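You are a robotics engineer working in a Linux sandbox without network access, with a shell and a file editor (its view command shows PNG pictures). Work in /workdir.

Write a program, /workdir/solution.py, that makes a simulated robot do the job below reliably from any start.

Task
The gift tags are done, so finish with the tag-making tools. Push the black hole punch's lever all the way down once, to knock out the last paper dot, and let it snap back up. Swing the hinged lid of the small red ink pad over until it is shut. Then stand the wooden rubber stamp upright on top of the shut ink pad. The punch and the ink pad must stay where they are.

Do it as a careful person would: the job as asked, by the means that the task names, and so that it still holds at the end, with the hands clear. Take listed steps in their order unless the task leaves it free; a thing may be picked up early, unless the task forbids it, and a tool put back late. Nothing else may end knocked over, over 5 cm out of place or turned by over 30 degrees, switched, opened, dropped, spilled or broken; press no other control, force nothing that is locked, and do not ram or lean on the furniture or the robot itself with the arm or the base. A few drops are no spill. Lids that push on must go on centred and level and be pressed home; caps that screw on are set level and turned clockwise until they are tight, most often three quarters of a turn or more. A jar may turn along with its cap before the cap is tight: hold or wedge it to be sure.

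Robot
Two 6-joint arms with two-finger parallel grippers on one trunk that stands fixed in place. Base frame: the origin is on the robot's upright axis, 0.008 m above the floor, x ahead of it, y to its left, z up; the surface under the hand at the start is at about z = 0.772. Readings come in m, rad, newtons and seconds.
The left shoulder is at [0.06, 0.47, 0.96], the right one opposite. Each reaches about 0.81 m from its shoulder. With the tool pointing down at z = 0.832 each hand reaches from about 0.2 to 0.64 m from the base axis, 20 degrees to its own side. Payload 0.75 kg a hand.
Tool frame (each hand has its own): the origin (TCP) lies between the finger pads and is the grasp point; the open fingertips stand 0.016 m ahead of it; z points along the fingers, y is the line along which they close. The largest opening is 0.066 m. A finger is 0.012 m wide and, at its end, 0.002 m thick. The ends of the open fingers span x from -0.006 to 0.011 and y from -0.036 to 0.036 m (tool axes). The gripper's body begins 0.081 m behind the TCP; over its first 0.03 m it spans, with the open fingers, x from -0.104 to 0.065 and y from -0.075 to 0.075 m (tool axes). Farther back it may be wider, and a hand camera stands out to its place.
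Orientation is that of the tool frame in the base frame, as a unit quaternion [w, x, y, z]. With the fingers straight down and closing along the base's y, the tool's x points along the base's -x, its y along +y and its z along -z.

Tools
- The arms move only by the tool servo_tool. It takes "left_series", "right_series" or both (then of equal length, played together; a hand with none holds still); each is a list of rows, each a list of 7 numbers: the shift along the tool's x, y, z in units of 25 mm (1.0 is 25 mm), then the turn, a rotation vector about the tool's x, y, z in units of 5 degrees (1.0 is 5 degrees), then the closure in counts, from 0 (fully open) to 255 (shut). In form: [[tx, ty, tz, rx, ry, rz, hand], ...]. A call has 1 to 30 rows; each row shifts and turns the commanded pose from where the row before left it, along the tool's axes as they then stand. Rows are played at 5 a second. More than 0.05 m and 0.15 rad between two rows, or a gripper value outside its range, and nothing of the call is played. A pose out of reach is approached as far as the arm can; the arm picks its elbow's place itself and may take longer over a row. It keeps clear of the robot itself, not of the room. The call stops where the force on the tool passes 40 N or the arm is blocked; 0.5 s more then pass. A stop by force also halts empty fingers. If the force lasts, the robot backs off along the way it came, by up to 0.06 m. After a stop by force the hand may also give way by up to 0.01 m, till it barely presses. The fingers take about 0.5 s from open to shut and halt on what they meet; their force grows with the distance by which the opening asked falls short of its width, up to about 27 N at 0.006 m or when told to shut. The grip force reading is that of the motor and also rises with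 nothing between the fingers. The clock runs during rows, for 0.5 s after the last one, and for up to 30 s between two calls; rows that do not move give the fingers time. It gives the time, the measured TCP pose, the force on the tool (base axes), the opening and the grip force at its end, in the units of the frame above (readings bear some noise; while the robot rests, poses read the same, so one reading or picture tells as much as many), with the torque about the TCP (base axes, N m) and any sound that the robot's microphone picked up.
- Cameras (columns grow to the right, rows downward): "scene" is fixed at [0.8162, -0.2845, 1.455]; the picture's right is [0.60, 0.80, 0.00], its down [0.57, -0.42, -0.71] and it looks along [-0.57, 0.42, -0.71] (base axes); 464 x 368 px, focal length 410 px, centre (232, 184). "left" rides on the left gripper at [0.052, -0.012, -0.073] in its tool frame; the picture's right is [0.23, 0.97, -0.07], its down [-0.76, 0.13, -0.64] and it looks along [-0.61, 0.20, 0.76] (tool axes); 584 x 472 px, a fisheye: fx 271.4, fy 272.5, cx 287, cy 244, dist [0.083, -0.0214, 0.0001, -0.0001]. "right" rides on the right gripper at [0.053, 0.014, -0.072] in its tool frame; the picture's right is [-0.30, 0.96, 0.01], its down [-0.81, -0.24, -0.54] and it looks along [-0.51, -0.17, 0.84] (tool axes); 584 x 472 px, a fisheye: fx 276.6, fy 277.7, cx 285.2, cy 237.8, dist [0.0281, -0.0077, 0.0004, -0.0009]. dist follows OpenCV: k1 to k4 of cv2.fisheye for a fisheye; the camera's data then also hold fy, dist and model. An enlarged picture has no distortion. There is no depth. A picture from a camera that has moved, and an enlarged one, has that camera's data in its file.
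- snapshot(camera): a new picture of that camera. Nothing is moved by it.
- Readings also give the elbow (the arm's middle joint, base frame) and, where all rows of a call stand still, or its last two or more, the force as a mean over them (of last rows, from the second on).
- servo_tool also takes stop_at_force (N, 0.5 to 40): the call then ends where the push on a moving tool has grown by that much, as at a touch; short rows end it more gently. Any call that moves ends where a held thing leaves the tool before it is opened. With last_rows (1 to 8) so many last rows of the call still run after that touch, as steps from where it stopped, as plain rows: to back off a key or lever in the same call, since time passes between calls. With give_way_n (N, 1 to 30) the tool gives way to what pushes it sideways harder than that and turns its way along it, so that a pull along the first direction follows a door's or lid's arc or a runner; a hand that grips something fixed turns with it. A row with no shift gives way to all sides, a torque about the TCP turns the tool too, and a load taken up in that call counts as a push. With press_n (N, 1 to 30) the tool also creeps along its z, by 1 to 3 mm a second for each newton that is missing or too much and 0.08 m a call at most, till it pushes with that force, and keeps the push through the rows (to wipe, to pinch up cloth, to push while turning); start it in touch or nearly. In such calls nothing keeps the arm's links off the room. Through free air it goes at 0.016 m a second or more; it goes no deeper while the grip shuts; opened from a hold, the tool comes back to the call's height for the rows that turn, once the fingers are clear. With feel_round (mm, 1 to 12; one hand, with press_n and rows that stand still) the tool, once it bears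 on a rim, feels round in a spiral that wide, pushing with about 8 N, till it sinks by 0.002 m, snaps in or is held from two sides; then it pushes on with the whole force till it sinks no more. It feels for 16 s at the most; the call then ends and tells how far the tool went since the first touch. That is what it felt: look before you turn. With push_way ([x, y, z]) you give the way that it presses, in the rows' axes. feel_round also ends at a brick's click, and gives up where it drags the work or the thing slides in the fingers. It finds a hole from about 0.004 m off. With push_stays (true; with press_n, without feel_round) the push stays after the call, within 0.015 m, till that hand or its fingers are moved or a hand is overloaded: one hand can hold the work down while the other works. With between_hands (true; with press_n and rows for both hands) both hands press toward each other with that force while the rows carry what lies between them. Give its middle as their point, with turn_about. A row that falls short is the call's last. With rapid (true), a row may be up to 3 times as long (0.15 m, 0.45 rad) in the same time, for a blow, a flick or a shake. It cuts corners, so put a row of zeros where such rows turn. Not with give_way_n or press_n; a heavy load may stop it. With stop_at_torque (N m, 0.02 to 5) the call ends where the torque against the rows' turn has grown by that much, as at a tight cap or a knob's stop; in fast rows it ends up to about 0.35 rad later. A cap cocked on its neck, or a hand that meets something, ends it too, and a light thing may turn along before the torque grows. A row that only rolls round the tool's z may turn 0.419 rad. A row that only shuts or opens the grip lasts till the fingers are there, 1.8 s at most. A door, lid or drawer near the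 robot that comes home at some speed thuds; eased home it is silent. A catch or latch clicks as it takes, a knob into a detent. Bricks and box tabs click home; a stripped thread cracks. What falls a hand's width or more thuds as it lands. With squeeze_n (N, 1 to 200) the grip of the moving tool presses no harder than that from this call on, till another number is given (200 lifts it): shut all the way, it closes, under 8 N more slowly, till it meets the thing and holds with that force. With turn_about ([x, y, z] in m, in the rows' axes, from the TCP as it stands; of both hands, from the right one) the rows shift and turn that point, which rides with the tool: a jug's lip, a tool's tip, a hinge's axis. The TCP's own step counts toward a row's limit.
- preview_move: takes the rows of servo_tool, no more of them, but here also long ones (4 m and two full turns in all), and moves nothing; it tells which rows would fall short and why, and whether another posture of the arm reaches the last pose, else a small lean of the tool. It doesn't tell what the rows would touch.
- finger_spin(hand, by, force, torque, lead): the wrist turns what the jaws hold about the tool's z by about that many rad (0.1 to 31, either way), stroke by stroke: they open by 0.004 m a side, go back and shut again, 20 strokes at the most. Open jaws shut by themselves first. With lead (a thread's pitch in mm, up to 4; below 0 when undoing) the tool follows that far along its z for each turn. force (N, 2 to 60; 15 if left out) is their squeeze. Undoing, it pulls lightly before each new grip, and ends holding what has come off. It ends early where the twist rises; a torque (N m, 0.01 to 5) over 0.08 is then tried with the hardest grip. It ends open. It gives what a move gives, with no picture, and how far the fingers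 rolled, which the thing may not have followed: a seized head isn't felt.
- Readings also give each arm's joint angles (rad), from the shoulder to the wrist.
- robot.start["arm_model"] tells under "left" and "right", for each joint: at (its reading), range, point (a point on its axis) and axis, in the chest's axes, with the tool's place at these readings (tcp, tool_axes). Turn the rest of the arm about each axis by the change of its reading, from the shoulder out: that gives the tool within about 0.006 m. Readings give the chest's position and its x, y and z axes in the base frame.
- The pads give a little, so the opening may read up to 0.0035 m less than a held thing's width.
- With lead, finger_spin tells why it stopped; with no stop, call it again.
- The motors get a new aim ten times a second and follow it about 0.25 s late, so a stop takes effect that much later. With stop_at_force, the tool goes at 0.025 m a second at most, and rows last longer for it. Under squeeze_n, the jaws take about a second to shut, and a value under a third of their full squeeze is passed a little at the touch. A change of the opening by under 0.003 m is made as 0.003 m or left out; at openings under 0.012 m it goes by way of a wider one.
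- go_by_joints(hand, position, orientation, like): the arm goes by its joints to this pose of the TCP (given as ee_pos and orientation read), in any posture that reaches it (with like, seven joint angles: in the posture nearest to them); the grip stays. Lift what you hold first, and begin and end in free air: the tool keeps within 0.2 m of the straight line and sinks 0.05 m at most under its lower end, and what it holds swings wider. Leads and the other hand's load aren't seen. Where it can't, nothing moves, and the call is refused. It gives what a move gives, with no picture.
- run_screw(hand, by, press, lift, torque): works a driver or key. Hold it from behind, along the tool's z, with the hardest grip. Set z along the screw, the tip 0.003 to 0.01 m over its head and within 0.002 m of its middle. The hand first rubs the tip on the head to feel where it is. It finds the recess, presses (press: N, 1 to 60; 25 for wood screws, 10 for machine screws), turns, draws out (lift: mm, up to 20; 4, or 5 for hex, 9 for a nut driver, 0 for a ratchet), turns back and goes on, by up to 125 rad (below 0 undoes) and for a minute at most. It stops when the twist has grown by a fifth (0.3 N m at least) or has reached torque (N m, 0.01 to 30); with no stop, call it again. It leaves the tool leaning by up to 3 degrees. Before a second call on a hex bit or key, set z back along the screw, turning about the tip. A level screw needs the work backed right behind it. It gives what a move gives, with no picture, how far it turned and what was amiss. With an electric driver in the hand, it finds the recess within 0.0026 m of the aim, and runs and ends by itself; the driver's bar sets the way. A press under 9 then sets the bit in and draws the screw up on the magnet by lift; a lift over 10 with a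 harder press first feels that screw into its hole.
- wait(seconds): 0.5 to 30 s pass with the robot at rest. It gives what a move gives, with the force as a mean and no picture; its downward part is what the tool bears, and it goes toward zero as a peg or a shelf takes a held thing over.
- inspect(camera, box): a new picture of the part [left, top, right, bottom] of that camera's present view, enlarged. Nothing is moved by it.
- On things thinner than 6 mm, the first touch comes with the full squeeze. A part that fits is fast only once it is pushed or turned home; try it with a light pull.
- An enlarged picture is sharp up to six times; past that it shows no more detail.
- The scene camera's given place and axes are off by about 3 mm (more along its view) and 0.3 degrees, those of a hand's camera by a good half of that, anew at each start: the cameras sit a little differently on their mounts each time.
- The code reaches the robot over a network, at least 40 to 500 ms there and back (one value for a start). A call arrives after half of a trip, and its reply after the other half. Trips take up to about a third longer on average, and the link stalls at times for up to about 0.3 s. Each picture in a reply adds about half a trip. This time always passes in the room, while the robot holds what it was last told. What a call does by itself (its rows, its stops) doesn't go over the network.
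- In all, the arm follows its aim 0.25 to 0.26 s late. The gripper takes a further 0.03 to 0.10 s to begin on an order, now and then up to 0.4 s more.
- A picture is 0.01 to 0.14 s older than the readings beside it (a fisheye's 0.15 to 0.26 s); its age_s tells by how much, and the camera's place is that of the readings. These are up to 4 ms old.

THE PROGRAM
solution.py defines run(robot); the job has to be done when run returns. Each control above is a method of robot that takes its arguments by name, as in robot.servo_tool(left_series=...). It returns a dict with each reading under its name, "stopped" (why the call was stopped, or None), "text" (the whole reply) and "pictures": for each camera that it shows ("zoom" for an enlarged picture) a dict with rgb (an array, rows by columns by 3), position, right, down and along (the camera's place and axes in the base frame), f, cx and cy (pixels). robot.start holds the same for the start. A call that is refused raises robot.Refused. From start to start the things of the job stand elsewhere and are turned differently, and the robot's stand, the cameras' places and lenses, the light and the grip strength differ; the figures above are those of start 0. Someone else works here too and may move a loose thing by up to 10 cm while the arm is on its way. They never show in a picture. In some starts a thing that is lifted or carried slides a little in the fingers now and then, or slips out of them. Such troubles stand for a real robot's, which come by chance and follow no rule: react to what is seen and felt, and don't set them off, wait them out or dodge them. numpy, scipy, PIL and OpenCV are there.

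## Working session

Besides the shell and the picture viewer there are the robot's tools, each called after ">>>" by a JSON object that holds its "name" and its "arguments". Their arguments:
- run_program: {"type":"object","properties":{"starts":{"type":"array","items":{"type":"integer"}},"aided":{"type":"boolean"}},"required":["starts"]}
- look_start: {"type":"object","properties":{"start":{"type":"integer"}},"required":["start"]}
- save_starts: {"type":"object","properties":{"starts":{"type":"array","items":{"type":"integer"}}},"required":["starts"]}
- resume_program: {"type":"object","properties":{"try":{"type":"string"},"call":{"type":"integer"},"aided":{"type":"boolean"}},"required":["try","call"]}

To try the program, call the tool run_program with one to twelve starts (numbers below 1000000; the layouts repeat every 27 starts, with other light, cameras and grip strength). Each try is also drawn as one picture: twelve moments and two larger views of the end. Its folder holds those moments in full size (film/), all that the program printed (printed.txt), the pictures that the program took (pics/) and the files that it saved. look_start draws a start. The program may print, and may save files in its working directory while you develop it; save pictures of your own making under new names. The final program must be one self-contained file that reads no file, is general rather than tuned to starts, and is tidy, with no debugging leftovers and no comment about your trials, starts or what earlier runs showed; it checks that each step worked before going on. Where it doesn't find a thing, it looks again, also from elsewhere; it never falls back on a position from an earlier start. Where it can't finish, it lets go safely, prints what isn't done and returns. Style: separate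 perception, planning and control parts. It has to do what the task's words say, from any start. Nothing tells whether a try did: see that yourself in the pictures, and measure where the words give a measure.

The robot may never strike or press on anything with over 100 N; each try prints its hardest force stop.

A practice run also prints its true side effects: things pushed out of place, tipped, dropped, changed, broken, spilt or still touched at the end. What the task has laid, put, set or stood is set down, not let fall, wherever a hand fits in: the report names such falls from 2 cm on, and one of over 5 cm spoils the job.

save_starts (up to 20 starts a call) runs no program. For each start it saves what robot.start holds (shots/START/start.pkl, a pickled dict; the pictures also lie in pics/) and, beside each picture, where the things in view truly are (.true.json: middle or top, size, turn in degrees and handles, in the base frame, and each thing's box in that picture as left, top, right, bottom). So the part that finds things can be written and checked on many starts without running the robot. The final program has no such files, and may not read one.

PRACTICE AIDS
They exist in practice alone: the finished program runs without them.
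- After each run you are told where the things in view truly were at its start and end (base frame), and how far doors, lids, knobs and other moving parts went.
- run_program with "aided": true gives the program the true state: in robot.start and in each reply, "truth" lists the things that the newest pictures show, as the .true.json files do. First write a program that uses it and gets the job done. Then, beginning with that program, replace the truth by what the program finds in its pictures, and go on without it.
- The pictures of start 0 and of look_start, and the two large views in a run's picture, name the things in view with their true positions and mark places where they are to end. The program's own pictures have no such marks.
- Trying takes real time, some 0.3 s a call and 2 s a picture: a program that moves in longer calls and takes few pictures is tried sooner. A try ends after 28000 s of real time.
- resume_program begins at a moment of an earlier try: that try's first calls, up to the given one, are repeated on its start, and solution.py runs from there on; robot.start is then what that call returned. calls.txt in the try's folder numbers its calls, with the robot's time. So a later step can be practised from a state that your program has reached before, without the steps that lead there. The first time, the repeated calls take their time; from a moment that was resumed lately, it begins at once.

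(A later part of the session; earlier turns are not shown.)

```bash
cd /workdir; ls runs/003_start0 runs/003_start0/*/; cut -c1-420 runs/003_start0/printed.txt | head -14; cat runs/003_start0/calls.txt | cut -c1-150
python3 - <<'E'
import cv2,glob,numpy as np
rows=[]
for s in [0,6,12,15]:
    fs=sorted(glob.glob(f'/workdir/runs/003_start{s}/pics/*zoom*.png'))
    rows.append(np.hstack([cv2.resize(cv2.imread(f),(460,460)) for f in fs]))
cv2.imwrite('/workdir/v/z.png',np.vstack(rows))
E
```

```text
runs/003_start0:
calls.txt
film
film.png
pics
printed.txt
solution.py

runs/003_start0/film/:
00_0s.png
01_0s.png
02_0s.png
03_6s.png
04_6s.png
05_6s.png
06_6s.png
07_6s.png
08_6s.png
09_8s.png
10_8s.png
11_8s.png

runs/003_start0/pics/:
000_left.json
000_left.png
000_right.json
000_right.png
000_scene.json
000_scene.png
001_zoom.json
001_zoom.png
002_zoom.json
002_zoom.png
003_zoom.json
003_zoom.png
011_right.json
011_right.png
['stopped', 'text', 't', 'left_ee_pos', 'left_orientation', 'left_force', 'left_torque', 'left_grip_width', 'left_finger_force', 'left_joint angles', 'left_elbow', 'right_ee_pos', 'right_orientation', 'right_force', 'right_torque', 'right_grip_width', 'right_finger_force', 'right_joint angles', 'right_elbow', 'chest position', 'chest axes', 'truth', 'pictures', 'arm_model']
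[{'name': 'hole punch lever', 'centre': [0.469, 0.212, 0.826], 'handles': [[0.447, 0.201, 0.839]], 'moves': 'turns', 'axis': [0.46, -0.89, 0.0], 'pivot': [0.502, 0.229, 0.804], 'now': -0.0, 'shut_open': [0.0, 16.0]}, {'name': 'ink pad lid', 'centre': [0.375, 0.037, 0.783], 'moves': 'turns', 'axis': [0.53, 0.85, 0.0], 'pivot': [0.398, 0.023, 0.785], 'now': -0.0, 'shut_open': [0.0, 180.0]}, {'name': 'rubber stamp', 'ce
[284, 163, 361, 240] 4.78 times; it has an f, cx and cy of its own {'position': array([ 0.8162, -0.2845,  1.455 ]), 'right': array([0.5995, 0.8004, 0.    ]), 'down': array([ 0.5663, -0.4242, -0.7067]), 'along': array([-0.5656,  0.4236, -0.7076]), 'f': 1959.5, 'cx': -200.5, 'cy': 100.4, 'age_s': 0.02, 'rgb': (368, 464, 3)}
[190, 196, 268, 274] 4.72 times; it has an f, cx and cy of its own {'position': array([ 0.8162, -0.2845,  1.455 ]), 'right': array([0.5995, 0.8004, 0.    ]), 'down': array([ 0.5663, -0.4242, -0.7067]), 'along': array([-0.5656,  0.4236, -0.7076]), 'f': 1934.3, 'cx': 246.2, 'cy': -56.6, 'age_s': 0.021, 'rgb': (368, 464, 3)}
[197, 268, 292, 364] 3.83 times; it has an f, cx and cy of its own {'position': array([ 0.8162, -0.2845,  1.455 ]), 'right': array([0.5995, 0.8004, 0.    ]), 'down': array([ 0.5663, -0.4242, -0.7067]), 'along': array([-0.5656,  0.4236, -0.7076]), 'f': 1571.7, 'cx': 184.1, 'cy': -322.0, 'age_s': 0.021, 'rgb': (368, 464, 3)}
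[[0, 0, 0, 0, 0, 0, 0]] 2.0 [0.3271, -0.1352, 0.9948] [-0.003, -0.001, 1.0, -0.005] [-3.9, -4.7, -3.4] 0.0659 []
[[0, 0, 1, 0, 0, 0, 0]] 3.0 [0.3275, -0.1348, 0.9783] [0.0, -0.001, 1.0, 0.0] [1.0, 0.9, 5.7] 0.0659 []
[[0, 0, 0, 0, 0, 0, 0]] 4.0 [0.3275, -0.1348, 0.9773] [0.0, -0.001, 1.0, 0.0] [1.6, 1.5, 6.5] 0.0659 []
[[0, 0, 0, 0, 0, 0, 0]] 4.9 [0.3275, -0.1348, 0.9773] [0.0, -0.001, 1.0, 0.0] [2.3, 2.0, 5.4] 0.0659 []
[[0, 0, -1, 0, 0, 0, 0]] 5.9 [0.3268, -0.1359, 0.9906] [-0.005, -0.001, 1.0, -0.007] [-6.1, -7.4, -6.4] 0.0659 []
[[0, 0, 0, 0, 0, 0, 255]] 7.2 [0.3266, -0.1358, 0.9919] [-0.005, -0.001, 1.0, -0.008] [-5.9, -6.7, -5.2] 0.0 []
t: 7.2
left_ee_pos: [0.2982, 0.1934, 1.0879]
left_orientation: [-0.002, 0.0, 1.0, 0.005]
1 0.2 s inspect
2 0.6 s inspect
3 1.0 s inspect
4 2.0 s servo_tool
5 3.0 s servo_tool
6 4.0 s servo_tool
7 4.9 s servo_tool
8 5.9 s servo_tool
9 7.2 s servo_tool
10 7.5 s snapshot
11 7.9 s preview_move
```

View /workdir/v/z.png

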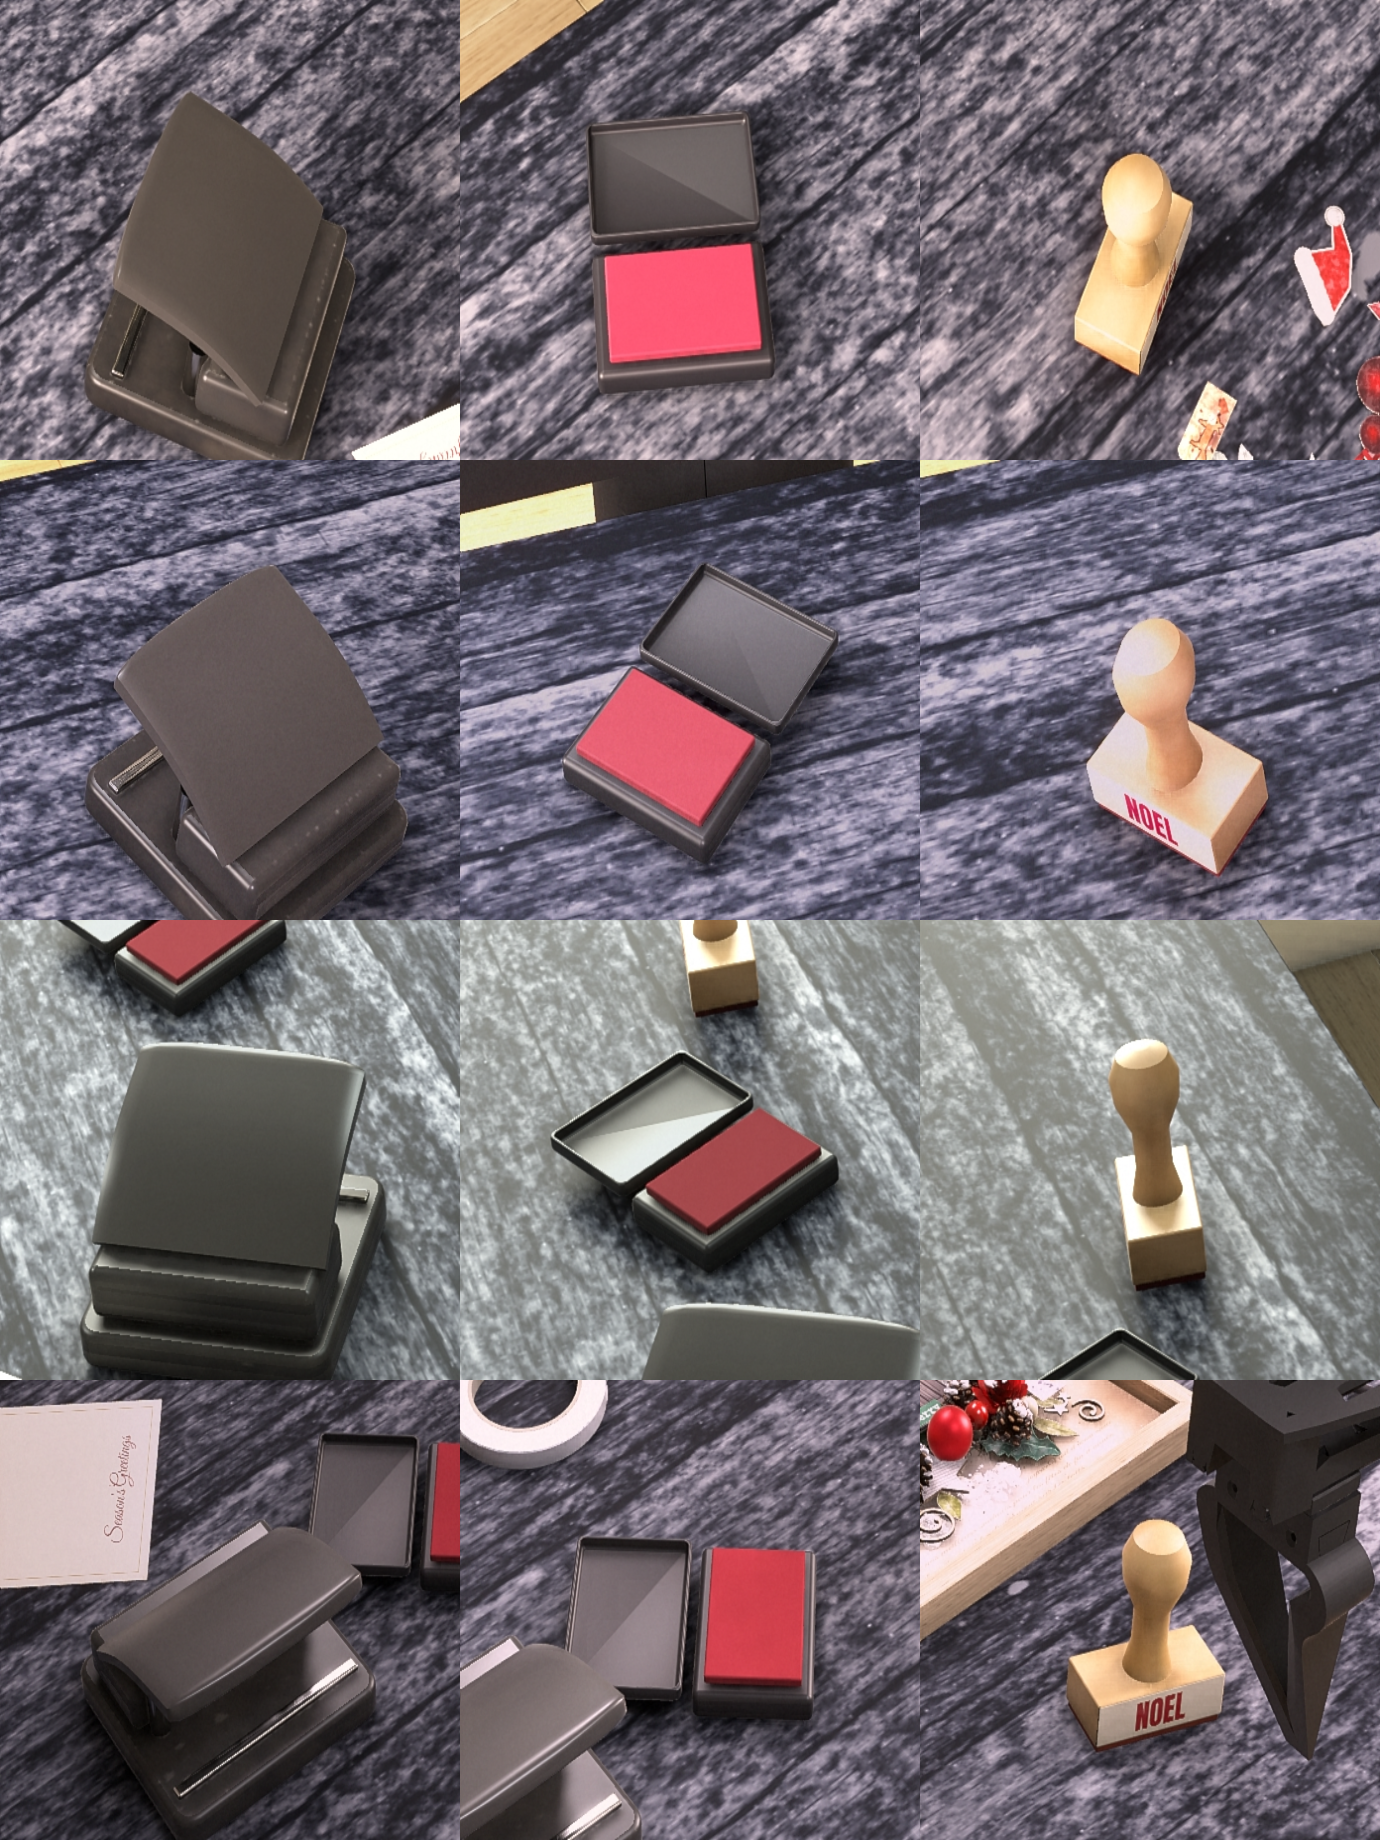

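```bash
mkdir -p /workdir/dev; cd /workdir; cat > dev/base0.py <<'E'
import numpy as np, pickle, cv2
from scipy.spatial.transform import Rotation as Rot
def pose(R,p):
    T=np.eye(4); T[:3,:3]=R; T[:3,3]=p; return T
def quat2R(q): return Rot.from_quat([q[1],q[2],q[3],q[0]]).as_matrix()
def R2quat(R):
    x,y,z,w=Rot.from_matrix(R).as_quat(); return [float(w),float(x),float(y),float(z)]
def rv(v): return Rot.from_rotvec(v).as_matrix()
def lg(R): return Rot.from_matrix(R).as_rotvec()
DOWN=np.diag([-1.,1,-1])
J6=[0,1,3,4,5,6]
class Kin:
    def __init__(s,start,side):
        m=start['arm_model'][side]
        C=np.array(start['chest axes']).T; c=np.array(start['chest position'])
        s.q0=np.array(m['at'])[J6]; s.rng=np.array(m['range'])[J6]
        s.pt=np.array(m['point'])[J6]@C.T+c
        a=np.array(m['axis'])[J6]@C.T; s.ax=a/np.linalg.norm(a,axis=1)[:,None]
        s.T0=pose(Rot.from_matrix(C@np.array(m['tool_axes']).T).as_matrix(),C@np.array(m['tcp'])+c)
    def fk(s,q,jac=False):
        R=np.eye(3); t=np.zeros(3); P=[];A=[]
        for p,a,d in zip(s.pt,s.ax,q-s.q0):
            P.append(R@p+t);A.append(R@a)
            Rj=cv2.Rodrigues(a*d)[0]
            t=R@(p-Rj@p)+t; R=R@Rj
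        T=pose(R,t)@s.T0
        if not jac: return T
        P=np.array(P);A=np.array(A)
        return T,np.vstack([np.cross(A,T[:3,3]-P).T,A.T]),P,A
    def ik(s,T,q):
        q=np.array(q,float)
        for i in range(50):
            F,J,_,_=s.fk(q,True)
            e=np.r_[T[:3,3]-F[:3,3],lg(T[:3,:3]@F[:3,:3].T)]
            if np.abs(e).max()<1e-6: break
            d=J.T@np.linalg.solve(J@J.T+1e-6*np.eye(6),e)
            q+=d*min(1,0.3/np.abs(d).max())
        return q
def rd(r,side): return pose(quat2R(r[side+'_orientation']),r[side+'_ee_pos'])
def rows_to(A,B,grip,step=0.03,ang=0.12):
    w=lg(A[:3,:3].T@B[:3,:3]); d=B[:3,3]-A[:3,3]
    n=max(1,int(np.ceil(max(np.linalg.norm(d)/step,np.linalg.norm(w)/ang))))
    rows=[]
    for i in range(n):
        R=A[:3,:3]@rv(w*i/n)
        rows.append([*map(float,R.T@d/n/0.025),*map(float,np.degrees(w/n)/5),grip])
    return rows
E
cat dev/base0.py - > solution.py <<'E'
def run(robot):
    s=robot.start; log={'start':s,'mos':[],'mv':[]}
    rng=np.random.default_rng(int(s['left_ee_pos'][0]*1e4))
    cmd={}
    for side,sg in(('left',1),('right',-1)):
        T=pose(DOWN,[0.28,0.42*sg,1.05])
        r=robot.go_by_joints(hand=side,position=list(T[:3,3]),orientation=R2quat(DOWN)); cmd[side]=T
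        log['mv'].append((side,T,r,None))
    for j in range(3):
        for i in range(3):
            log['mos'].append(robot.inspect(camera='scene',box=[i*154,j*122,i*154+156,j*122+124])['pictures']['zoom'])
    for side,sg in(('left',1),('right',-1)):
        for k in range(14):
            R=rv(np.r_[rng.normal(0,0.3,2),0])@rv([0,0,rng.uniform(-1.3,1.3)])@DOWN
            T=pose(R,[rng.uniform(0.35,0.52),sg*rng.uniform(-0.05,0.2),rng.uniform(0.91,0.95)])
            for m in range(4):
                if m:
                    T=pose(rv(rng.normal(0,0.03,3))@T[:3,:3],T[:3,3]+rng.normal(0,[0.015,0.015,0.005]))
                r=robot.servo_tool(**{side+'_series':rows_to(cmd[side],T,0)+[[0]*7]*2}); cmd[side]=T
                p=robot.snapshot(camera=side)['pictures'][side] if m in(0,3) else None
                log['mv'].append((side,T,r,p))
        T=pose(DOWN,[0.28,0.42*sg,1.05])
        r=robot.go_by_joints(hand=side,position=list(T[:3,3]),orientation=R2quat(DOWN)); cmd[side]=T
        log['mv'].append((side,T,r,None))
    pickle.dump(log,open('log.pkl','wb'))
E
```

```text
(no output)
```

>>> {"name": "run_program", "arguments": {"starts": [0,5,12], "aided": true}}

```text
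start 0: the program ran to its end; ended at 239 s after 181 calls; force stops 0; side effects: none; picture: runs/004_start0/film.png
truly, at the start (base frame, m): hole punch lever middle [0.469, 0.212, 0.826], turned to -0.0 degrees (shut 0.0, open 16.0); ink pad lid middle [0.375, 0.037, 0.783], turned to -0.0 degrees (shut 0.0, open 180.0); rubber stamp middle [0.566, -0.07, 0.811], turned 119.0 degrees; red ink pad middle [0.423, 0.008, 0.78], turned 58.0 degrees; hole punch middle [0.478, 0.217, 0.79], turned -63.0 degrees; fox card middle [0.625, -0.076, 0.773], turned -68.0 degrees; paper hat cutout middle [0.614, 0.007, 0.773], turned 100.0 degrees; frosted paper sprig middle [0.654, -0.069, 0.772], turned 47.0 degrees; paper deer cutout middle [0.678, -0.087, 0.773], turned 25.0 degrees; plywood sledge shape middle [0.659, 0.022, 0.775], turned 71.0 degrees; paper baubles cutout middle [0.675, -0.012, 0.774], turned -129.0 degrees; paper poinsettia middle [0.661, 0.025, 0.772], turned 64.0 degrees; foam tape roll middle [0.645, 0.089, 0.777], turned -88.0 degrees; paper snowball cutout middle [0.693, 0.0, 0.773], turned 13.0 degrees
truly, at the end (base frame, m): hole punch lever middle [0.469, 0.212, 0.826], turned to -0.0 degrees (shut 0.0, open 16.0); ink pad lid middle [0.375, 0.037, 0.783], turned to -0.0 degrees (shut 0.0, open 180.0); rubber stamp middle [0.566, -0.07, 0.811], turned 119.0 degrees; red ink pad middle [0.423, 0.008, 0.78], turned 58.0 degrees; hole punch middle [0.478, 0.217, 0.79], turned -63.0 degrees; patterned paper sheet middle [0.635, 0.435, 0.773], its own corners [[0.573, 0.502, 0.773], [0.568, 0.372, 0.772], [0.698, 0.367, 0.772], [0.703, 0.497, 0.772]], 100% lying open
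truly, parts that move: hole punch lever turns from 0 (shut) to 16 (open) degrees: -0 at the start, -0 to -0 on the way, -0 at the end; ink pad lid turns from 0 (shut) to 180 (open) degrees: -0 at the start, -0 to -0 on the way, -0 at the end

start 5: the program ran to its end; ended at 213 s after 181 calls; force stops 0; side effects: none; picture: runs/004_start5/film.png
truly, at the start (base frame, m): hole punch lever middle [0.43, 0.212, 0.831], turned to -0.0 degrees (shut 0.0, open 16.0); ink pad lid middle [0.402, 0.104, 0.786], turned to -0.0 degrees (shut 0.0, open 180.0); rubber stamp middle [0.456, -0.187, 0.814], turned -178.0 degrees; red ink pad middle [0.35, 0.083, 0.783], turned -69.0 degrees; hole punch middle [0.44, 0.216, 0.793], turned -70.0 degrees; fox card middle [0.557, -0.043, 0.776], turned 90.0 degrees; paper hat cutout middle [0.574, -0.003, 0.776], turned 114.0 degrees; frosted paper sprig middle [0.611, -0.07, 0.775], turned 48.0 degrees; paper deer cutout middle [0.635, -0.087, 0.776], turned 26.0 degrees; plywood sledge shape middle [0.615, 0.022, 0.778], turned 72.0 degrees; greeting card middle [0.577, 0.26, 0.775], turned -90.0 degrees; paper baubles cutout middle [0.631, -0.012, 0.777], turned -128.0 degrees; paper poinsettia middle [0.617, 0.025, 0.775], turned 65.0 degrees; foam tape roll middle [0.6, 0.089, 0.78], turned -88.0 degrees; paper snowball cutout middle [0.649, 0.0, 0.776], turned 14.0 degrees; paper poinsettia middle [0.634, 0.041, 0.776], turned -12.0 degrees
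truly, at the end (base frame, m): hole punch lever middle [0.43, 0.212, 0.831], turned to -0.0 degrees (shut 0.0, open 16.0); ink pad lid middle [0.402, 0.104, 0.786], turned to -0.0 degrees (shut 0.0, open 180.0); rubber stamp middle [0.456, -0.187, 0.814], turned -178.0 degrees; red ink pad middle [0.35, 0.083, 0.783], turned -69.0 degrees; hole punch middle [0.44, 0.216, 0.793], turned -70.0 degrees; patterned paper sheet middle [0.588, 0.434, 0.776], its own corners [[0.525, 0.501, 0.776], [0.521, 0.371, 0.775], [0.651, 0.367, 0.775], [0.655, 0.497, 0.775]], 100% lying open; clear wrapper middle [0.606, -0.399, 0.781], its own corners [[0.572, -0.396, 0.775], [0.58, -0.42, 0.775], [0.639, -0.395, 0.775], [0.634, -0.381, 0.776]], 72% lying open; greeting card middle [0.577, 0.26, 0.775], turned -90.0 degrees
truly, parts that move: hole punch lever turns from 0 (shut) to 16 (open) degrees: -0 at the start, -0 to -0 on the way, -0 at the end; ink pad lid turns from 0 (shut) to 180 (open) degrees: -0 at the start, -0 to -0 on the way, -0 at the end

start 12: the program ran to its end; ended at 214 s after 181 calls; force stops 0; side effects: punch was pushed out of place; picture: runs/004_start12/film.png
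truly, at the start (base frame, m): hole punch lever middle [0.476, 0.222, 0.839], turned to -0.0 degrees (shut 0.0, open 16.0); ink pad lid middle [0.444, -0.031, 0.793], turned to -0.0 degrees (shut 0.0, open 180.0); rubber stamp middle [0.378, -0.135, 0.822], turned 76.0 degrees; red ink pad middle [0.425, 0.023, 0.791], turned -160.0 degrees; fox card middle [0.578, -0.145, 0.783], turned 178.0 degrees; frosted paper sprig middle [0.637, -0.074, 0.783], turned 42.0 degrees; paper hat cutout middle [0.621, -0.006, 0.784], turned 85.0 degrees; paper deer cutout middle [0.659, -0.094, 0.784], turned 20.0 degrees
truly, at the end (base frame, m): hole punch lever middle [0.469, 0.277, 0.839], turned to -0.0 degrees (shut 0.0, open 16.0); ink pad lid middle [0.444, -0.031, 0.793], turned to -0.0 degrees (shut 0.0, open 180.0); rubber stamp middle [0.378, -0.135, 0.822], turned 76.0 degrees; red ink pad middle [0.425, 0.023, 0.791], turned -160.0 degrees; hole punch middle [0.476, 0.284, 0.801], turned -50.0 degrees; clear wrapper middle [0.6, -0.402, 0.788], its own corners [[0.566, -0.395, 0.783], [0.572, -0.42, 0.783], [0.633, -0.4, 0.783], [0.63, -0.386, 0.783]], 72% lying open; paste spatula middle [0.684, -0.485, 0.79], turned -150.0 degrees
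truly, parts that move: hole punch lever turns from 0 (shut) to 16 (open) degrees: -0 at the start, -0 to 4.2 on the way, -0 at the end; ink pad lid turns from 0 (shut) to 180 (open) degrees: -0 at the start, -0 to -0 on the way, -0 at the end
```

```bash
cd /workdir; ls runs; ls runs/*_start5
```

```text
003_start0
003_start12
003_start15
003_start6
004_start0
004_start12
004_start5
calls.txt
film
film.png
log.pkl
pics
printed.txt
solution.py
```

```bash
cd /workdir; cat > dev/an1.py <<'E'
exec(open('/workdir/dev/base0.py').read())
np.set_printoptions(precision=3,suppress=True,linewidth=170)
for st in [0,5,12]:
    L=pickle.load(open(f'/workdir/runs/004_start{st}/log.pkl','rb'))
    for side in ['left','right']:
        K=Kin(L['start'],side); E=[];TAU=[];DQ=[];FE=[];prev=None
        for sd,T,r,p in L['mv']:
            if sd!=side: continue
            q=np.array(r[side+'_joint angles'])[J6]
            F,J,_,_=K.fk(q,True); M=rd(r,side)
            FE.append(np.r_[(M[:3,3]-F[:3,3])*1e3,np.degrees(lg(M[:3,:3]@F[:3,:3].T))])
            qm=K.ik(M,q); qc=K.ik(T,q)
            f=r.get(side+'_mean force',r[side+'_force'])
            E.append(qc-qm); TAU.append(J.T@np.r_[f,r[side+'_torque']]); DQ.append(qm-(qm if prev is None else prev)); prev=qm
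        E,TAU,DQ,FE=map(np.array,(E,TAU,DQ,FE))
        print(st,side,'fk err',FE.mean(0),FE.std(0))
        print('  pos',np.array([np.median(E[DQ[:,j]>0.01,j]) for j in range(6)])*1e3,np.array([np.std(E[DQ[:,j]>0.01,j]) for j in range(6)])*1e3)
        print('  neg',np.array([np.median(E[DQ[:,j]<-0.01,j]) for j in range(6)])*1e3,np.array([np.std(E[DQ[:,j]<-0.01,j]) for j in range(6)])*1e3)
        k=(TAU*E).sum(0)/(E*E).sum(0); print('  k',k,'res',(TAU-k*E).std(0))
        if st==0 and side=='left': print(np.c_[E*1e3,DQ][:12])
print(L['mv'][0][2]['text'][:100],L['mv'][5][2].keys())
E
python3 dev/an1.py
```

```text
0 left fk err [-0.022 -0.343 -0.14   0.001  0.005 -0.028] [0.326 0.265 0.36  0.054 0.066 0.071]
  pos [  -2.84    34.488 -599.962 -136.09   576.92  -966.671] [151.853 205.625 428.513 456.111 395.946 494.422]
  neg [ -36.455  308.607 -204.414  -23.91   761.011 -862.019] [150.72  226.918 471.115 425.818 415.456 476.938]
  k [ 0.099  1.921  0.404  0.004 -0.528 -0.   ] res [1.117 1.482 4.449 0.268 3.283 0.043]
[[   -9.318   -23.349     3.283     4.236    -5.584    -5.448     0.        0.        0.        0.        0.        0.   ]
 [    1.947    -3.82    -21.685     0.793    10.171     2.335     0.602     1.108    -1.003     0.129    -0.523     1.841]
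 [   -1.82    -51.89      5.169     8.68    -11.551    -6.844    -0.001    -0.031     0.126     0.031    -0.061    -0.001]
 [    2.291    -6.104   -12.628     0.194     0.923     3.67      0.057     0.007    -0.09     -0.067     0.017     0.133]
 [    3.347    -4.708   -16.733    -0.785     1.868     5.637     0.023     0.111    -0.184    -0.01      0.083     0.04 ]
 [    3.811   -24.372    45.776  -215.461   229.7    -897.984    -0.116     0.329    -0.664     0.138     0.71     -1.011]
 [   -8.78    266.963  -597.27   -203.802   564.097  -852.407    -0.02     -0.164     0.399     0.005    -0.216    -0.078]
 [   -2.84    -15.594    24.845  -197.377   277.472  -883.726     0.04      0.179    -0.41      0.018     0.185     0.065]
 [  -12.468    13.151    10.439  -214.753   332.635  -897.531    -0.003    -0.016     0.049     0.01     -0.018    -0.005]
 [ -222.392   304.91   -660.374    67.62    563.004 -1115.463    -0.007    -0.696     1.361    -0.27     -0.866     0.046]
 [ -248.29    314.717  -674.426    29.233   576.92  -1133.407     0.002    -0.05      0.065     0.016     0.015    -0.028]
 [ -283.699   321.231  -691.187    -2.121   571.918 -1161.998     0.003    -0.051     0.098     0.006    -0.02     -0.033]]
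0 right fk err [-0.08  -0.144  0.091  0.022  0.004 -0.015] [0.308 0.3   0.336 0.063 0.071 0.063]
  pos [  42.594  212.096 -233.118    7.964  208.96   -36.713] [ 17.566 141.819 122.282  36.362 140.802  71.315]
  neg [  40.684  100.171 -339.853   10.011  174.02   -39.084] [ 21.419  65.23  251.966  22.872  99.185  56.007]
  k [ 2.385  4.593 -2.782 -1.015  3.217 -0.064] res [0.95  1.527 4.551 0.252 3.32  0.048]
5 left fk err [-0.095  0.146 -0.018  0.005 -0.012 -0.016] [0.246 0.294 0.322 0.069 0.066 0.063]
  pos [ -12.644   -5.15    -9.024    2.688  -38.632 -587.729] [ 85.039 237.726 294.668 251.006 352.97  397.497]
  neg [ -31.93    20.455  -16.782   -1.026 -272.412 -693.312] [127.478 196.602 353.443 212.772 414.675 412.059]
  k [ 0.584  0.116  0.896 -0.074  0.677 -0.009] res [1.058 1.516 4.802 0.301 3.587 0.048]
5 right fk err [-0.062  0.11  -0.034 -0.004  0.013 -0.002] [0.23  0.318 0.394 0.067 0.067 0.067]
  pos [ -22.771  126.509 -286.062   24.967  206.872  -95.945] [ 63.472 182.354 393.369  82.197 263.5   332.051]
  neg [   2.232  133.761 -244.496   71.621  220.725  -31.388] [ 46.867 217.056 357.955 130.561 328.127 426.925]
  k [-0.476  1.745 -0.029 -0.055 -0.567 -0.016] res [0.622 1.42  4.262 0.186 3.129 0.045]
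12 left fk err [ 0.166  0.031 -0.045  0.007  0.009 -0.003] [0.308 0.264 0.334 0.06  0.075 0.063]
  pos [ 189.191  110.58  -345.34   -63.66    91.003  141.31 ] [159.187 149.914 215.188 632.259 148.196 557.116]
  neg [  64.373  146.161 -328.934  -95.893  111.421  134.691] [172.19  113.931 299.978 402.666 128.438 373.544]
  k [-0.214  1.599  1.766 -0.126 -2.58   0.031] res [1.247 1.469 4.5   0.396 3.381 0.053]
12 right fk err [0.071 0.175 0.004 0.008 0.017 0.022] [0.223 0.307 0.336 0.065 0.064 0.061]
  pos [  55.443  159.596 -599.023  249.705  543.898  417.143] [ 79.98  256.559 421.884 286.625 339.489 552.543]
  neg [  36.787  245.707 -374.694  459.567  656.77   597.145] [112.697 215.118 517.623 433.788 332.709 323.266]
  k [ 0.911  1.623 -0.213  0.027 -0.099 -0.011] res [1.165 1.486 4.194 0.362 2.916 0.051]
t: 1.9
left_ee_pos: [0.2821, 0.4211, 1.0453]
left_orientation: [-0.016, -0.002, 1.0, 0.004]
left_for dict_keys(['stopped', 'text', 't', 'left_ee_pos', 'left_orientation', 'left_force', 'left_mean force', 'left_torque', 'left_grip_width', 'left_finger_force', 'left_joint angles', 'left_elbow', 'right_ee_pos', 'right_orientation', 'right_force', 'right_mean force', 'right_torque', 'right_grip_width', 'right_finger_force', 'right_joint angles', 'right_elbow', "left joints allow a turn about the tool's z of", 'chest position', 'chest axes', 'truth', 'pictures'])
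```

```bash
cd /workdir; cat > dev/cam0.py <<'E'
from scipy.optimize import least_squares
class View:
    def __init__(s,p):
        s.rgb=p['rgb']; s.fx=p['f']; s.fy=p.get('fy',p['f']); s.cx=p['cx']; s.cy=p['cy']
        s.dist=np.array(p['dist']) if p.get('model')=='fisheye' else None
        s.T=pose(Rot.from_matrix(np.array([p['right'],p['down'],p['along']]).T).as_matrix(),p['position'])
    def project(s,P,T=None):
        T=s.T if T is None else T
        c=(P-T[:3,3])@T[:3,:3]
        if s.dist is None:
            k=1/np.maximum(c[...,2],1e-6)
        else:
            r=np.hypot(c[...,0],c[...,1])+1e-12; th=np.arctan2(r,c[...,2]); t2=np.minimum(th,1.5)**2; d=s.dist
            k=th*(1+t2*(d[0]+t2*(d[1]+t2*(d[2]+t2*d[3]))))/r
        return np.stack([s.cx+OFF+s.fx*k*c[...,0],s.cy+OFF+s.fy*k*c[...,1]],-1)
OFF=-0.5
X0,Y0,RES,NX,NY=0.2,-0.45,0.001,560,900
def grid(z):
    x,y=np.meshgrid(X0+RES*np.arange(NX),Y0+RES*np.arange(NY),indexing='ij')
    return np.stack([x,y,x*0+z],-1)
def rectify(v,z,T=None):
    uv=v.project(grid(z),T).astype(np.float32)
    h,w=v.rgb.shape[:2]
    ok=(uv[...,0]>=0)&(uv[...,0]<=w-1)&(uv[...,1]>=0)&(uv[...,1]<=h-1)
    return cv2.remap(v.rgb,uv[...,0],uv[...,1],cv2.INTER_LINEAR),ok
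E
cat > dev/an2.py <<'E'
exec(open('/workdir/dev/base0.py').read());exec(open('/workdir/dev/cam0.py').read())
rows=[]
for st,z in [(0,.772),(5,.775),(12,.783)]:
    L=pickle.load(open(f'/workdir/runs/004_start{st}/log.pkl','rb'))
    M=np.zeros((NX,NY,3),np.uint8)
    for p in L['mos']:
        im,ok=rectify(View(p),z); M[ok]=im[ok]
    ps=[p for sd,T,r,p in L['mv'] if p is not None]
    im,ok=rectify(View(ps[30]),z)
    rows.append(np.hstack([M,im]))
cv2.imwrite('/workdir/v/a.png',cv2.resize(np.vstack(rows)[:,:,::-1],None,fx=.8,fy=.8,interpolation=cv2.INTER_AREA))
E
python3 dev/an2.py
```

```text
(no output)
```

View /workdir/v/a.png

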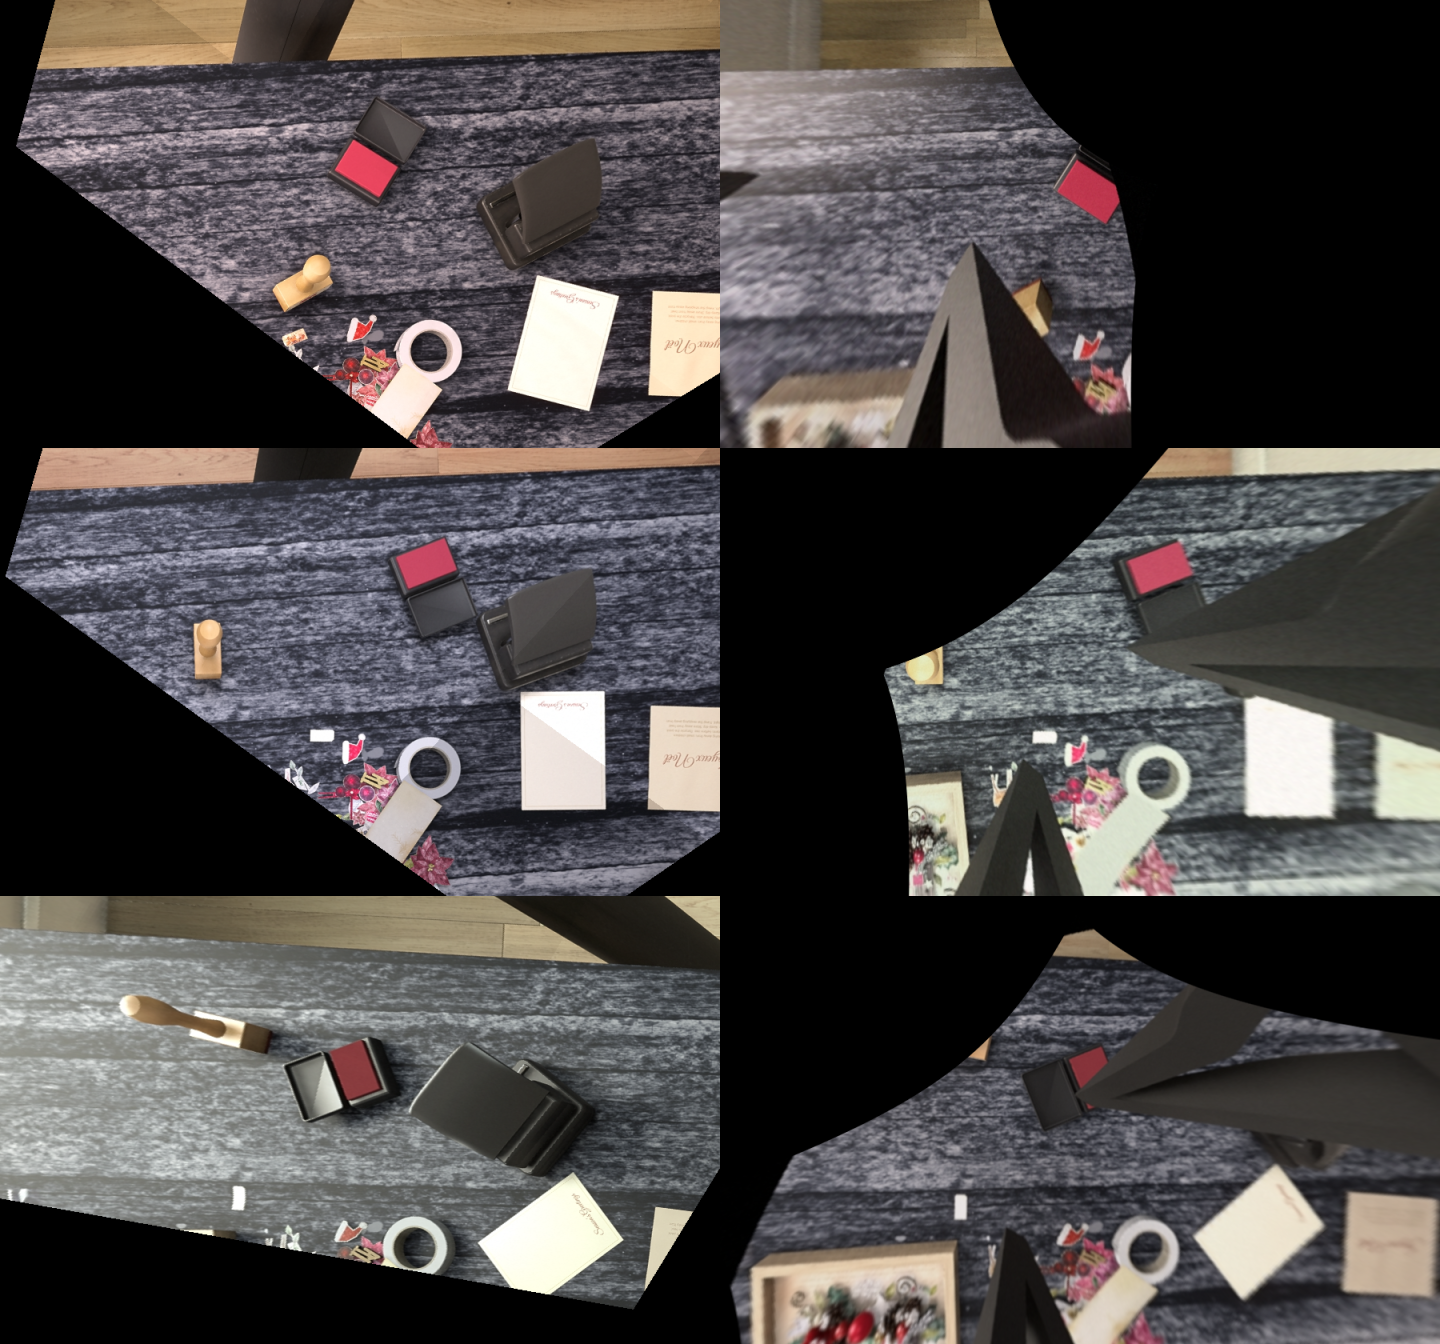

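```bash
cd /workdir; cat > dev/loc0.py <<'E'
def grain(rgb,ok,s1,s2):
    g=np.log(cv2.cvtColor(rgb,cv2.COLOR_RGB2GRAY).astype(np.float32)+20)
    d=cv2.GaussianBlur(g,(0,0),s1)-cv2.GaussianBlur(g,(0,0),s2)
    return d/np.sqrt(cv2.GaussianBlur(d*d,(0,0),2*s2)+0.02**2)*ok
def match(A,okA,B,okB,half,search,stride,thr):
    k=np.ones((2*half+1,)*2,np.uint8)
    good=cv2.erode(okA.astype(np.uint8),k,borderValue=0)&okB
    Bp=cv2.copyMakeBorder(B,*[search]*4,cv2.BORDER_CONSTANT,value=0)
    out=[]
    for i in range(half,A.shape[0]-half,stride):
        for j in range(half,A.shape[1]-half,stride):
            if not good[i,j]: continue
            t=A[i-half:i+half+1,j-half:j+half+1]
            if t.std()<0.5: continue
            c=cv2.matchTemplate(Bp[i-half:i+half+1+2*search,j-half:j+half+1+2*search],t,cv2.TM_CCOEFF_NORMED)
            _,m,_,(b,a)=cv2.minMaxLoc(c)
            if m<thr or not(0<a<2*search and 0<b<2*search): continue
            da=0.5*(c[a-1,b]-c[a+1,b])/(c[a-1,b]+c[a+1,b]-2*m-1e-9); db=0.5*(c[a,b-1]-c[a,b+1])/(c[a,b-1]+c[a,b+1]-2*m-1e-9)
            out.append((i,j,i+a+da-search,j+b+db-search))
    return np.array(out).reshape(-1,4)
def cell(ij,z): return np.c_[X0+RES*ij[:,0],Y0+RES*ij[:,1],np.full(len(ij),z)]
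def moved(T,x): return pose(cv2.Rodrigues(x[3:])[0]@T[:3,:3],T[:3,3]+x[:3])
def locate(v,Mc,Mf,Mok,z):
    T=v.T; G=grid(z)
    for stage in range(3):
        im,ok=rectify(v,z,T)
        d=np.linalg.norm(G-T[:3,3],axis=-1); h=T[2,3]-z
        ok&=d*d/h<0.75
        if stage==0:
            m=match(grain(im,ok,1.5,6)[::2,::2],ok[::2,::2],Mc[::2,::2],Mok[::2,::2],10,22,10,0.45)*2
        else:
            m=match(grain(im,ok,1,4),ok,Mf,Mok,12,4,14,0.6)
        if len(m)<10: return None
        H,inl=cv2.findHomography(m[:,:2],m[:,2:],cv2.RANSAC,3.0 if stage==0 else 1.5)
        m=m[inl.ravel()>0]
        if len(m)<10: return None
        uv=v.project(cell(m[:,:2],z),T); P=cell(m[:,2:],z)
        r=least_squares(lambda x:(v.project(P,moved(T,x))-uv).ravel(),np.zeros(6),loss='soft_l1',f_scale=0.5,x_scale=0.01)
        T=moved(T,r.x)
    return T,len(m),np.median(np.abs(r.fun)),uv,P
E
cat > dev/an3.py <<'E'
for f in ['base0','cam0','loc0']: exec(open(f'/workdir/dev/{f}.py').read())
import time
np.set_printoptions(precision=1,suppress=True,linewidth=170)
out={}
for st,z in [(0,.772),(5,.775),(12,.783)]:
    L=pickle.load(open(f'/workdir/runs/004_start{st}/log.pkl','rb'))
    M=np.zeros((NX,NY,3),np.uint8);Mok=np.zeros((NX,NY),bool)
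    for p in L['mos']:
        im,ok=rectify(View(p),z); M[ok]=im[ok];Mok|=ok
    Mc,Mf=grain(M,Mok,1.5,6),grain(M,Mok,1,4)
    t0=time.time();n=0;fails=0
    for sd,T,r,p in L['mv']:
        if p is None: continue
        v=View(p); res=locate(v,Mc,Mf,Mok,z);n+=1
        if res is None: fails+=1;continue
        Tr=rd(r,sd); Tt=res[0]@np.linalg.inv(v.T)@Tr
        q=np.array(r[sd+'_joint angles'])[J6]
        out.setdefault((st,sd),[]).append((q,Tr,Tt,res[1],r))
        if st==0 and n%2: print(sd,res[1],round(res[2],2),(Tt[:3,3]-Tr[:3,3])*1e3,np.degrees(lg(Tt[:3,:3]@Tr[:3,:3].T)),np.degrees(lg(Tr[:3,:3].T@Tt[:3,:3])),q)
    print(st,(time.time()-t0)/n,fails,n)
pickle.dump(out,open('/workdir/dev/loc.pkl','wb'))
E
python3 dev/an3.py
```

```text
left 492 0.07 [-1.8 -0.5 -0. ] [ 1.1  1.3 -0.5] [-1.7 -0.6  0.2] [0.8 0.7 1.  0.1 1.  2.1]
left 612 0.07 [-6.1  1.4  2.3] [ 0.9  1.2 -0.8] [-1.4  0.9  0.5] [0.8 1.1 0.3 0.2 1.8 1.2]
left 435 0.06 [-1.7 -1.3  0.5] [ 1.   1.4 -0.3] [-1.5  0.9  0.2] [ 0.8  0.4  1.6 -0.   0.9  1.3]
left 579 0.08 [-2.6 -2.2  1.1] [ 0.6  1.5 -1. ] [-1.4  1.2  0.3] [0.8 0.5 1.5 0.4 0.9 1.1]
left 718 0.08 [-2.6 -2.3 -1.3] [ 0.8  1.3 -1.1] [-1.7 -0.9  0.2] [0.7 0.7 1.  0.5 0.9 2.2]
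left 585 0.07 [-6.7  2.8 -4.5] [ 1.6  1.7 -1.1] [-2.6 -0.3  0.1] [0.8 1.  0.3 0.4 1.6 1.8]
left 511 0.13 [-3.4 -1.3  0.2] [ 0.9  1.4 -1.1] [-1.  -1.6  0.3] [0.8 0.6 1.3 0.4 0.9 2.6]
left 247 0.09 [ -1.2 -11.4   4.9] [-2.1  0.4 -1.4] [1.9 1.8 0.1] [ 0.7  0.2  2.3  1.9  0.3 -0.7]
left 397 0.06 [-0.7  0.5  0.4] [1.3 1.2 0.6] [-1.5 -1.1  0.1] [ 0.9  0.7  1.  -0.4  1.2  2.3]
left 547 0.11 [-2.2 -1.6  1.5] [ 0.7  1.4 -1. ] [-0.8  1.7  0.3] [0.9 0.5 1.4 0.4 1.1 0.7]
left 679 0.12 [-1.6 -0.1 -1.5] [1.6 1.2 0.2] [-0.2 -2.   0.2] [ 0.8  0.4  1.7 -0.2  0.6  3.1]
left 667 0.08 [-7.   0.6  1.8] [ 0.6  1.3 -1.2] [-1.7  0.8  0.5] [0.6 1.1 0.3 0.5 1.8 1.3]
left 428 0.05 [-0.   0.8  0.1] [1.5 0.9 0.1] [-1.3 -1.1  0.1] [ 1.   0.5  1.4 -0.1  0.8  2.4]
left 759 0.09 [-2.4 -0.5 -0.6] [ 1.2  1.4 -0.5] [-1.2 -1.5  0.2] [0.7 0.7 0.9 0.1 1.1 2.5]
right 327 0.11 [-1.9 -9.  -0.9] [0.2 1.2 1.2] [-0.   0.9 -1.5] [ 0.7  0.6  1.1 -0.2  1.6  0.8]
right 339 0.08 [ -2.8 -10.6   0.2] [-0.5  1.3  0.8] [ 0.6  0.4 -1.5] [ 1.1  0.8  0.9 -0.5  1.8  1.7]
right 334 0.09 [-1.5 -6.  -0.7] [ 0.3 -0.   1.4] [-0.5  0.4 -1.3] [ 0.5  0.5  1.4  0.4  1.  -0.1]
right 558 0.15 [-2.1 -8.6 -1.2] [-0.1  0.8  1.4] [ 0.   0.7 -1.4] [ 0.9  0.7  0.9 -0.1  1.5  0.9]
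right 428 0.12 [-1.  -8.4 -1.2] [-0.5  0.6  1.1] [-0.   0.6 -1.2] [ 1.   0.7  1.  -0.3  1.2  0.7]
right 249 0.07 [ -2.5 -10.5  -1.2] [-0.5  0.8  0.9] [ 0.7  0.2 -1.1] [ 0.7  0.3  1.8 -0.4  1.   2. ]
right 381 0.08 [-3.  -7.4 -1.1] [0.6 1.7 0.8] [-0.8  0.4 -1.8] [ 0.8  0.9  0.7 -0.2  2.2 -0.3]
right 319 0.1 [-1.4 -9.4 -2.1] [-0.3  0.7  1.1] [ 0.3  0.7 -1.1] [ 0.7  0.6  1.3 -0.2  1.   1.2]
right 395 0.05 [-2.  -5.1 -0.1] [0.2 0.2 1.5] [-0.8  0.1 -1.2] [ 0.7  0.4  1.6  0.4  0.9 -0.6]
right 310 0.07 [-1.4 -7.  -1.2] [-0.1  0.3  1.3] [-0.4  0.4 -1.2] [0.6 0.4 1.4 0.1 1.  0.1]
right 580 0.09 [-2.2 -6.5 -0.7] [0.9 0.5 1.4] [-0.5  0.6 -1.5] [0.6 0.5 1.3 0.4 1.6 0.2]
right 323 0.04 [-3.8 -9.8 -0.6] [0.4 1.  1.4] [ 0.7  0.5 -1.5] [0.7 0.6 1.2 0.  1.5 1.8]
right 357 0.09 [-1.5 -7.5 -1.2] [-0.3  0.8  1.3] [-0.4  0.6 -1.3] [ 0.8  0.7  0.9 -0.2  1.4  0.3]
right 349 0.06 [-2.  -5.9 -1. ] [0.  0.7 1.3] [-0.7  0.3 -1.2] [ 0.8  0.3  1.8  0.   1.  -0.3]
0 0.4190477728843689 0 56
5 0.33649587631225586 0 56
12 0.323699597801481 0 56
```

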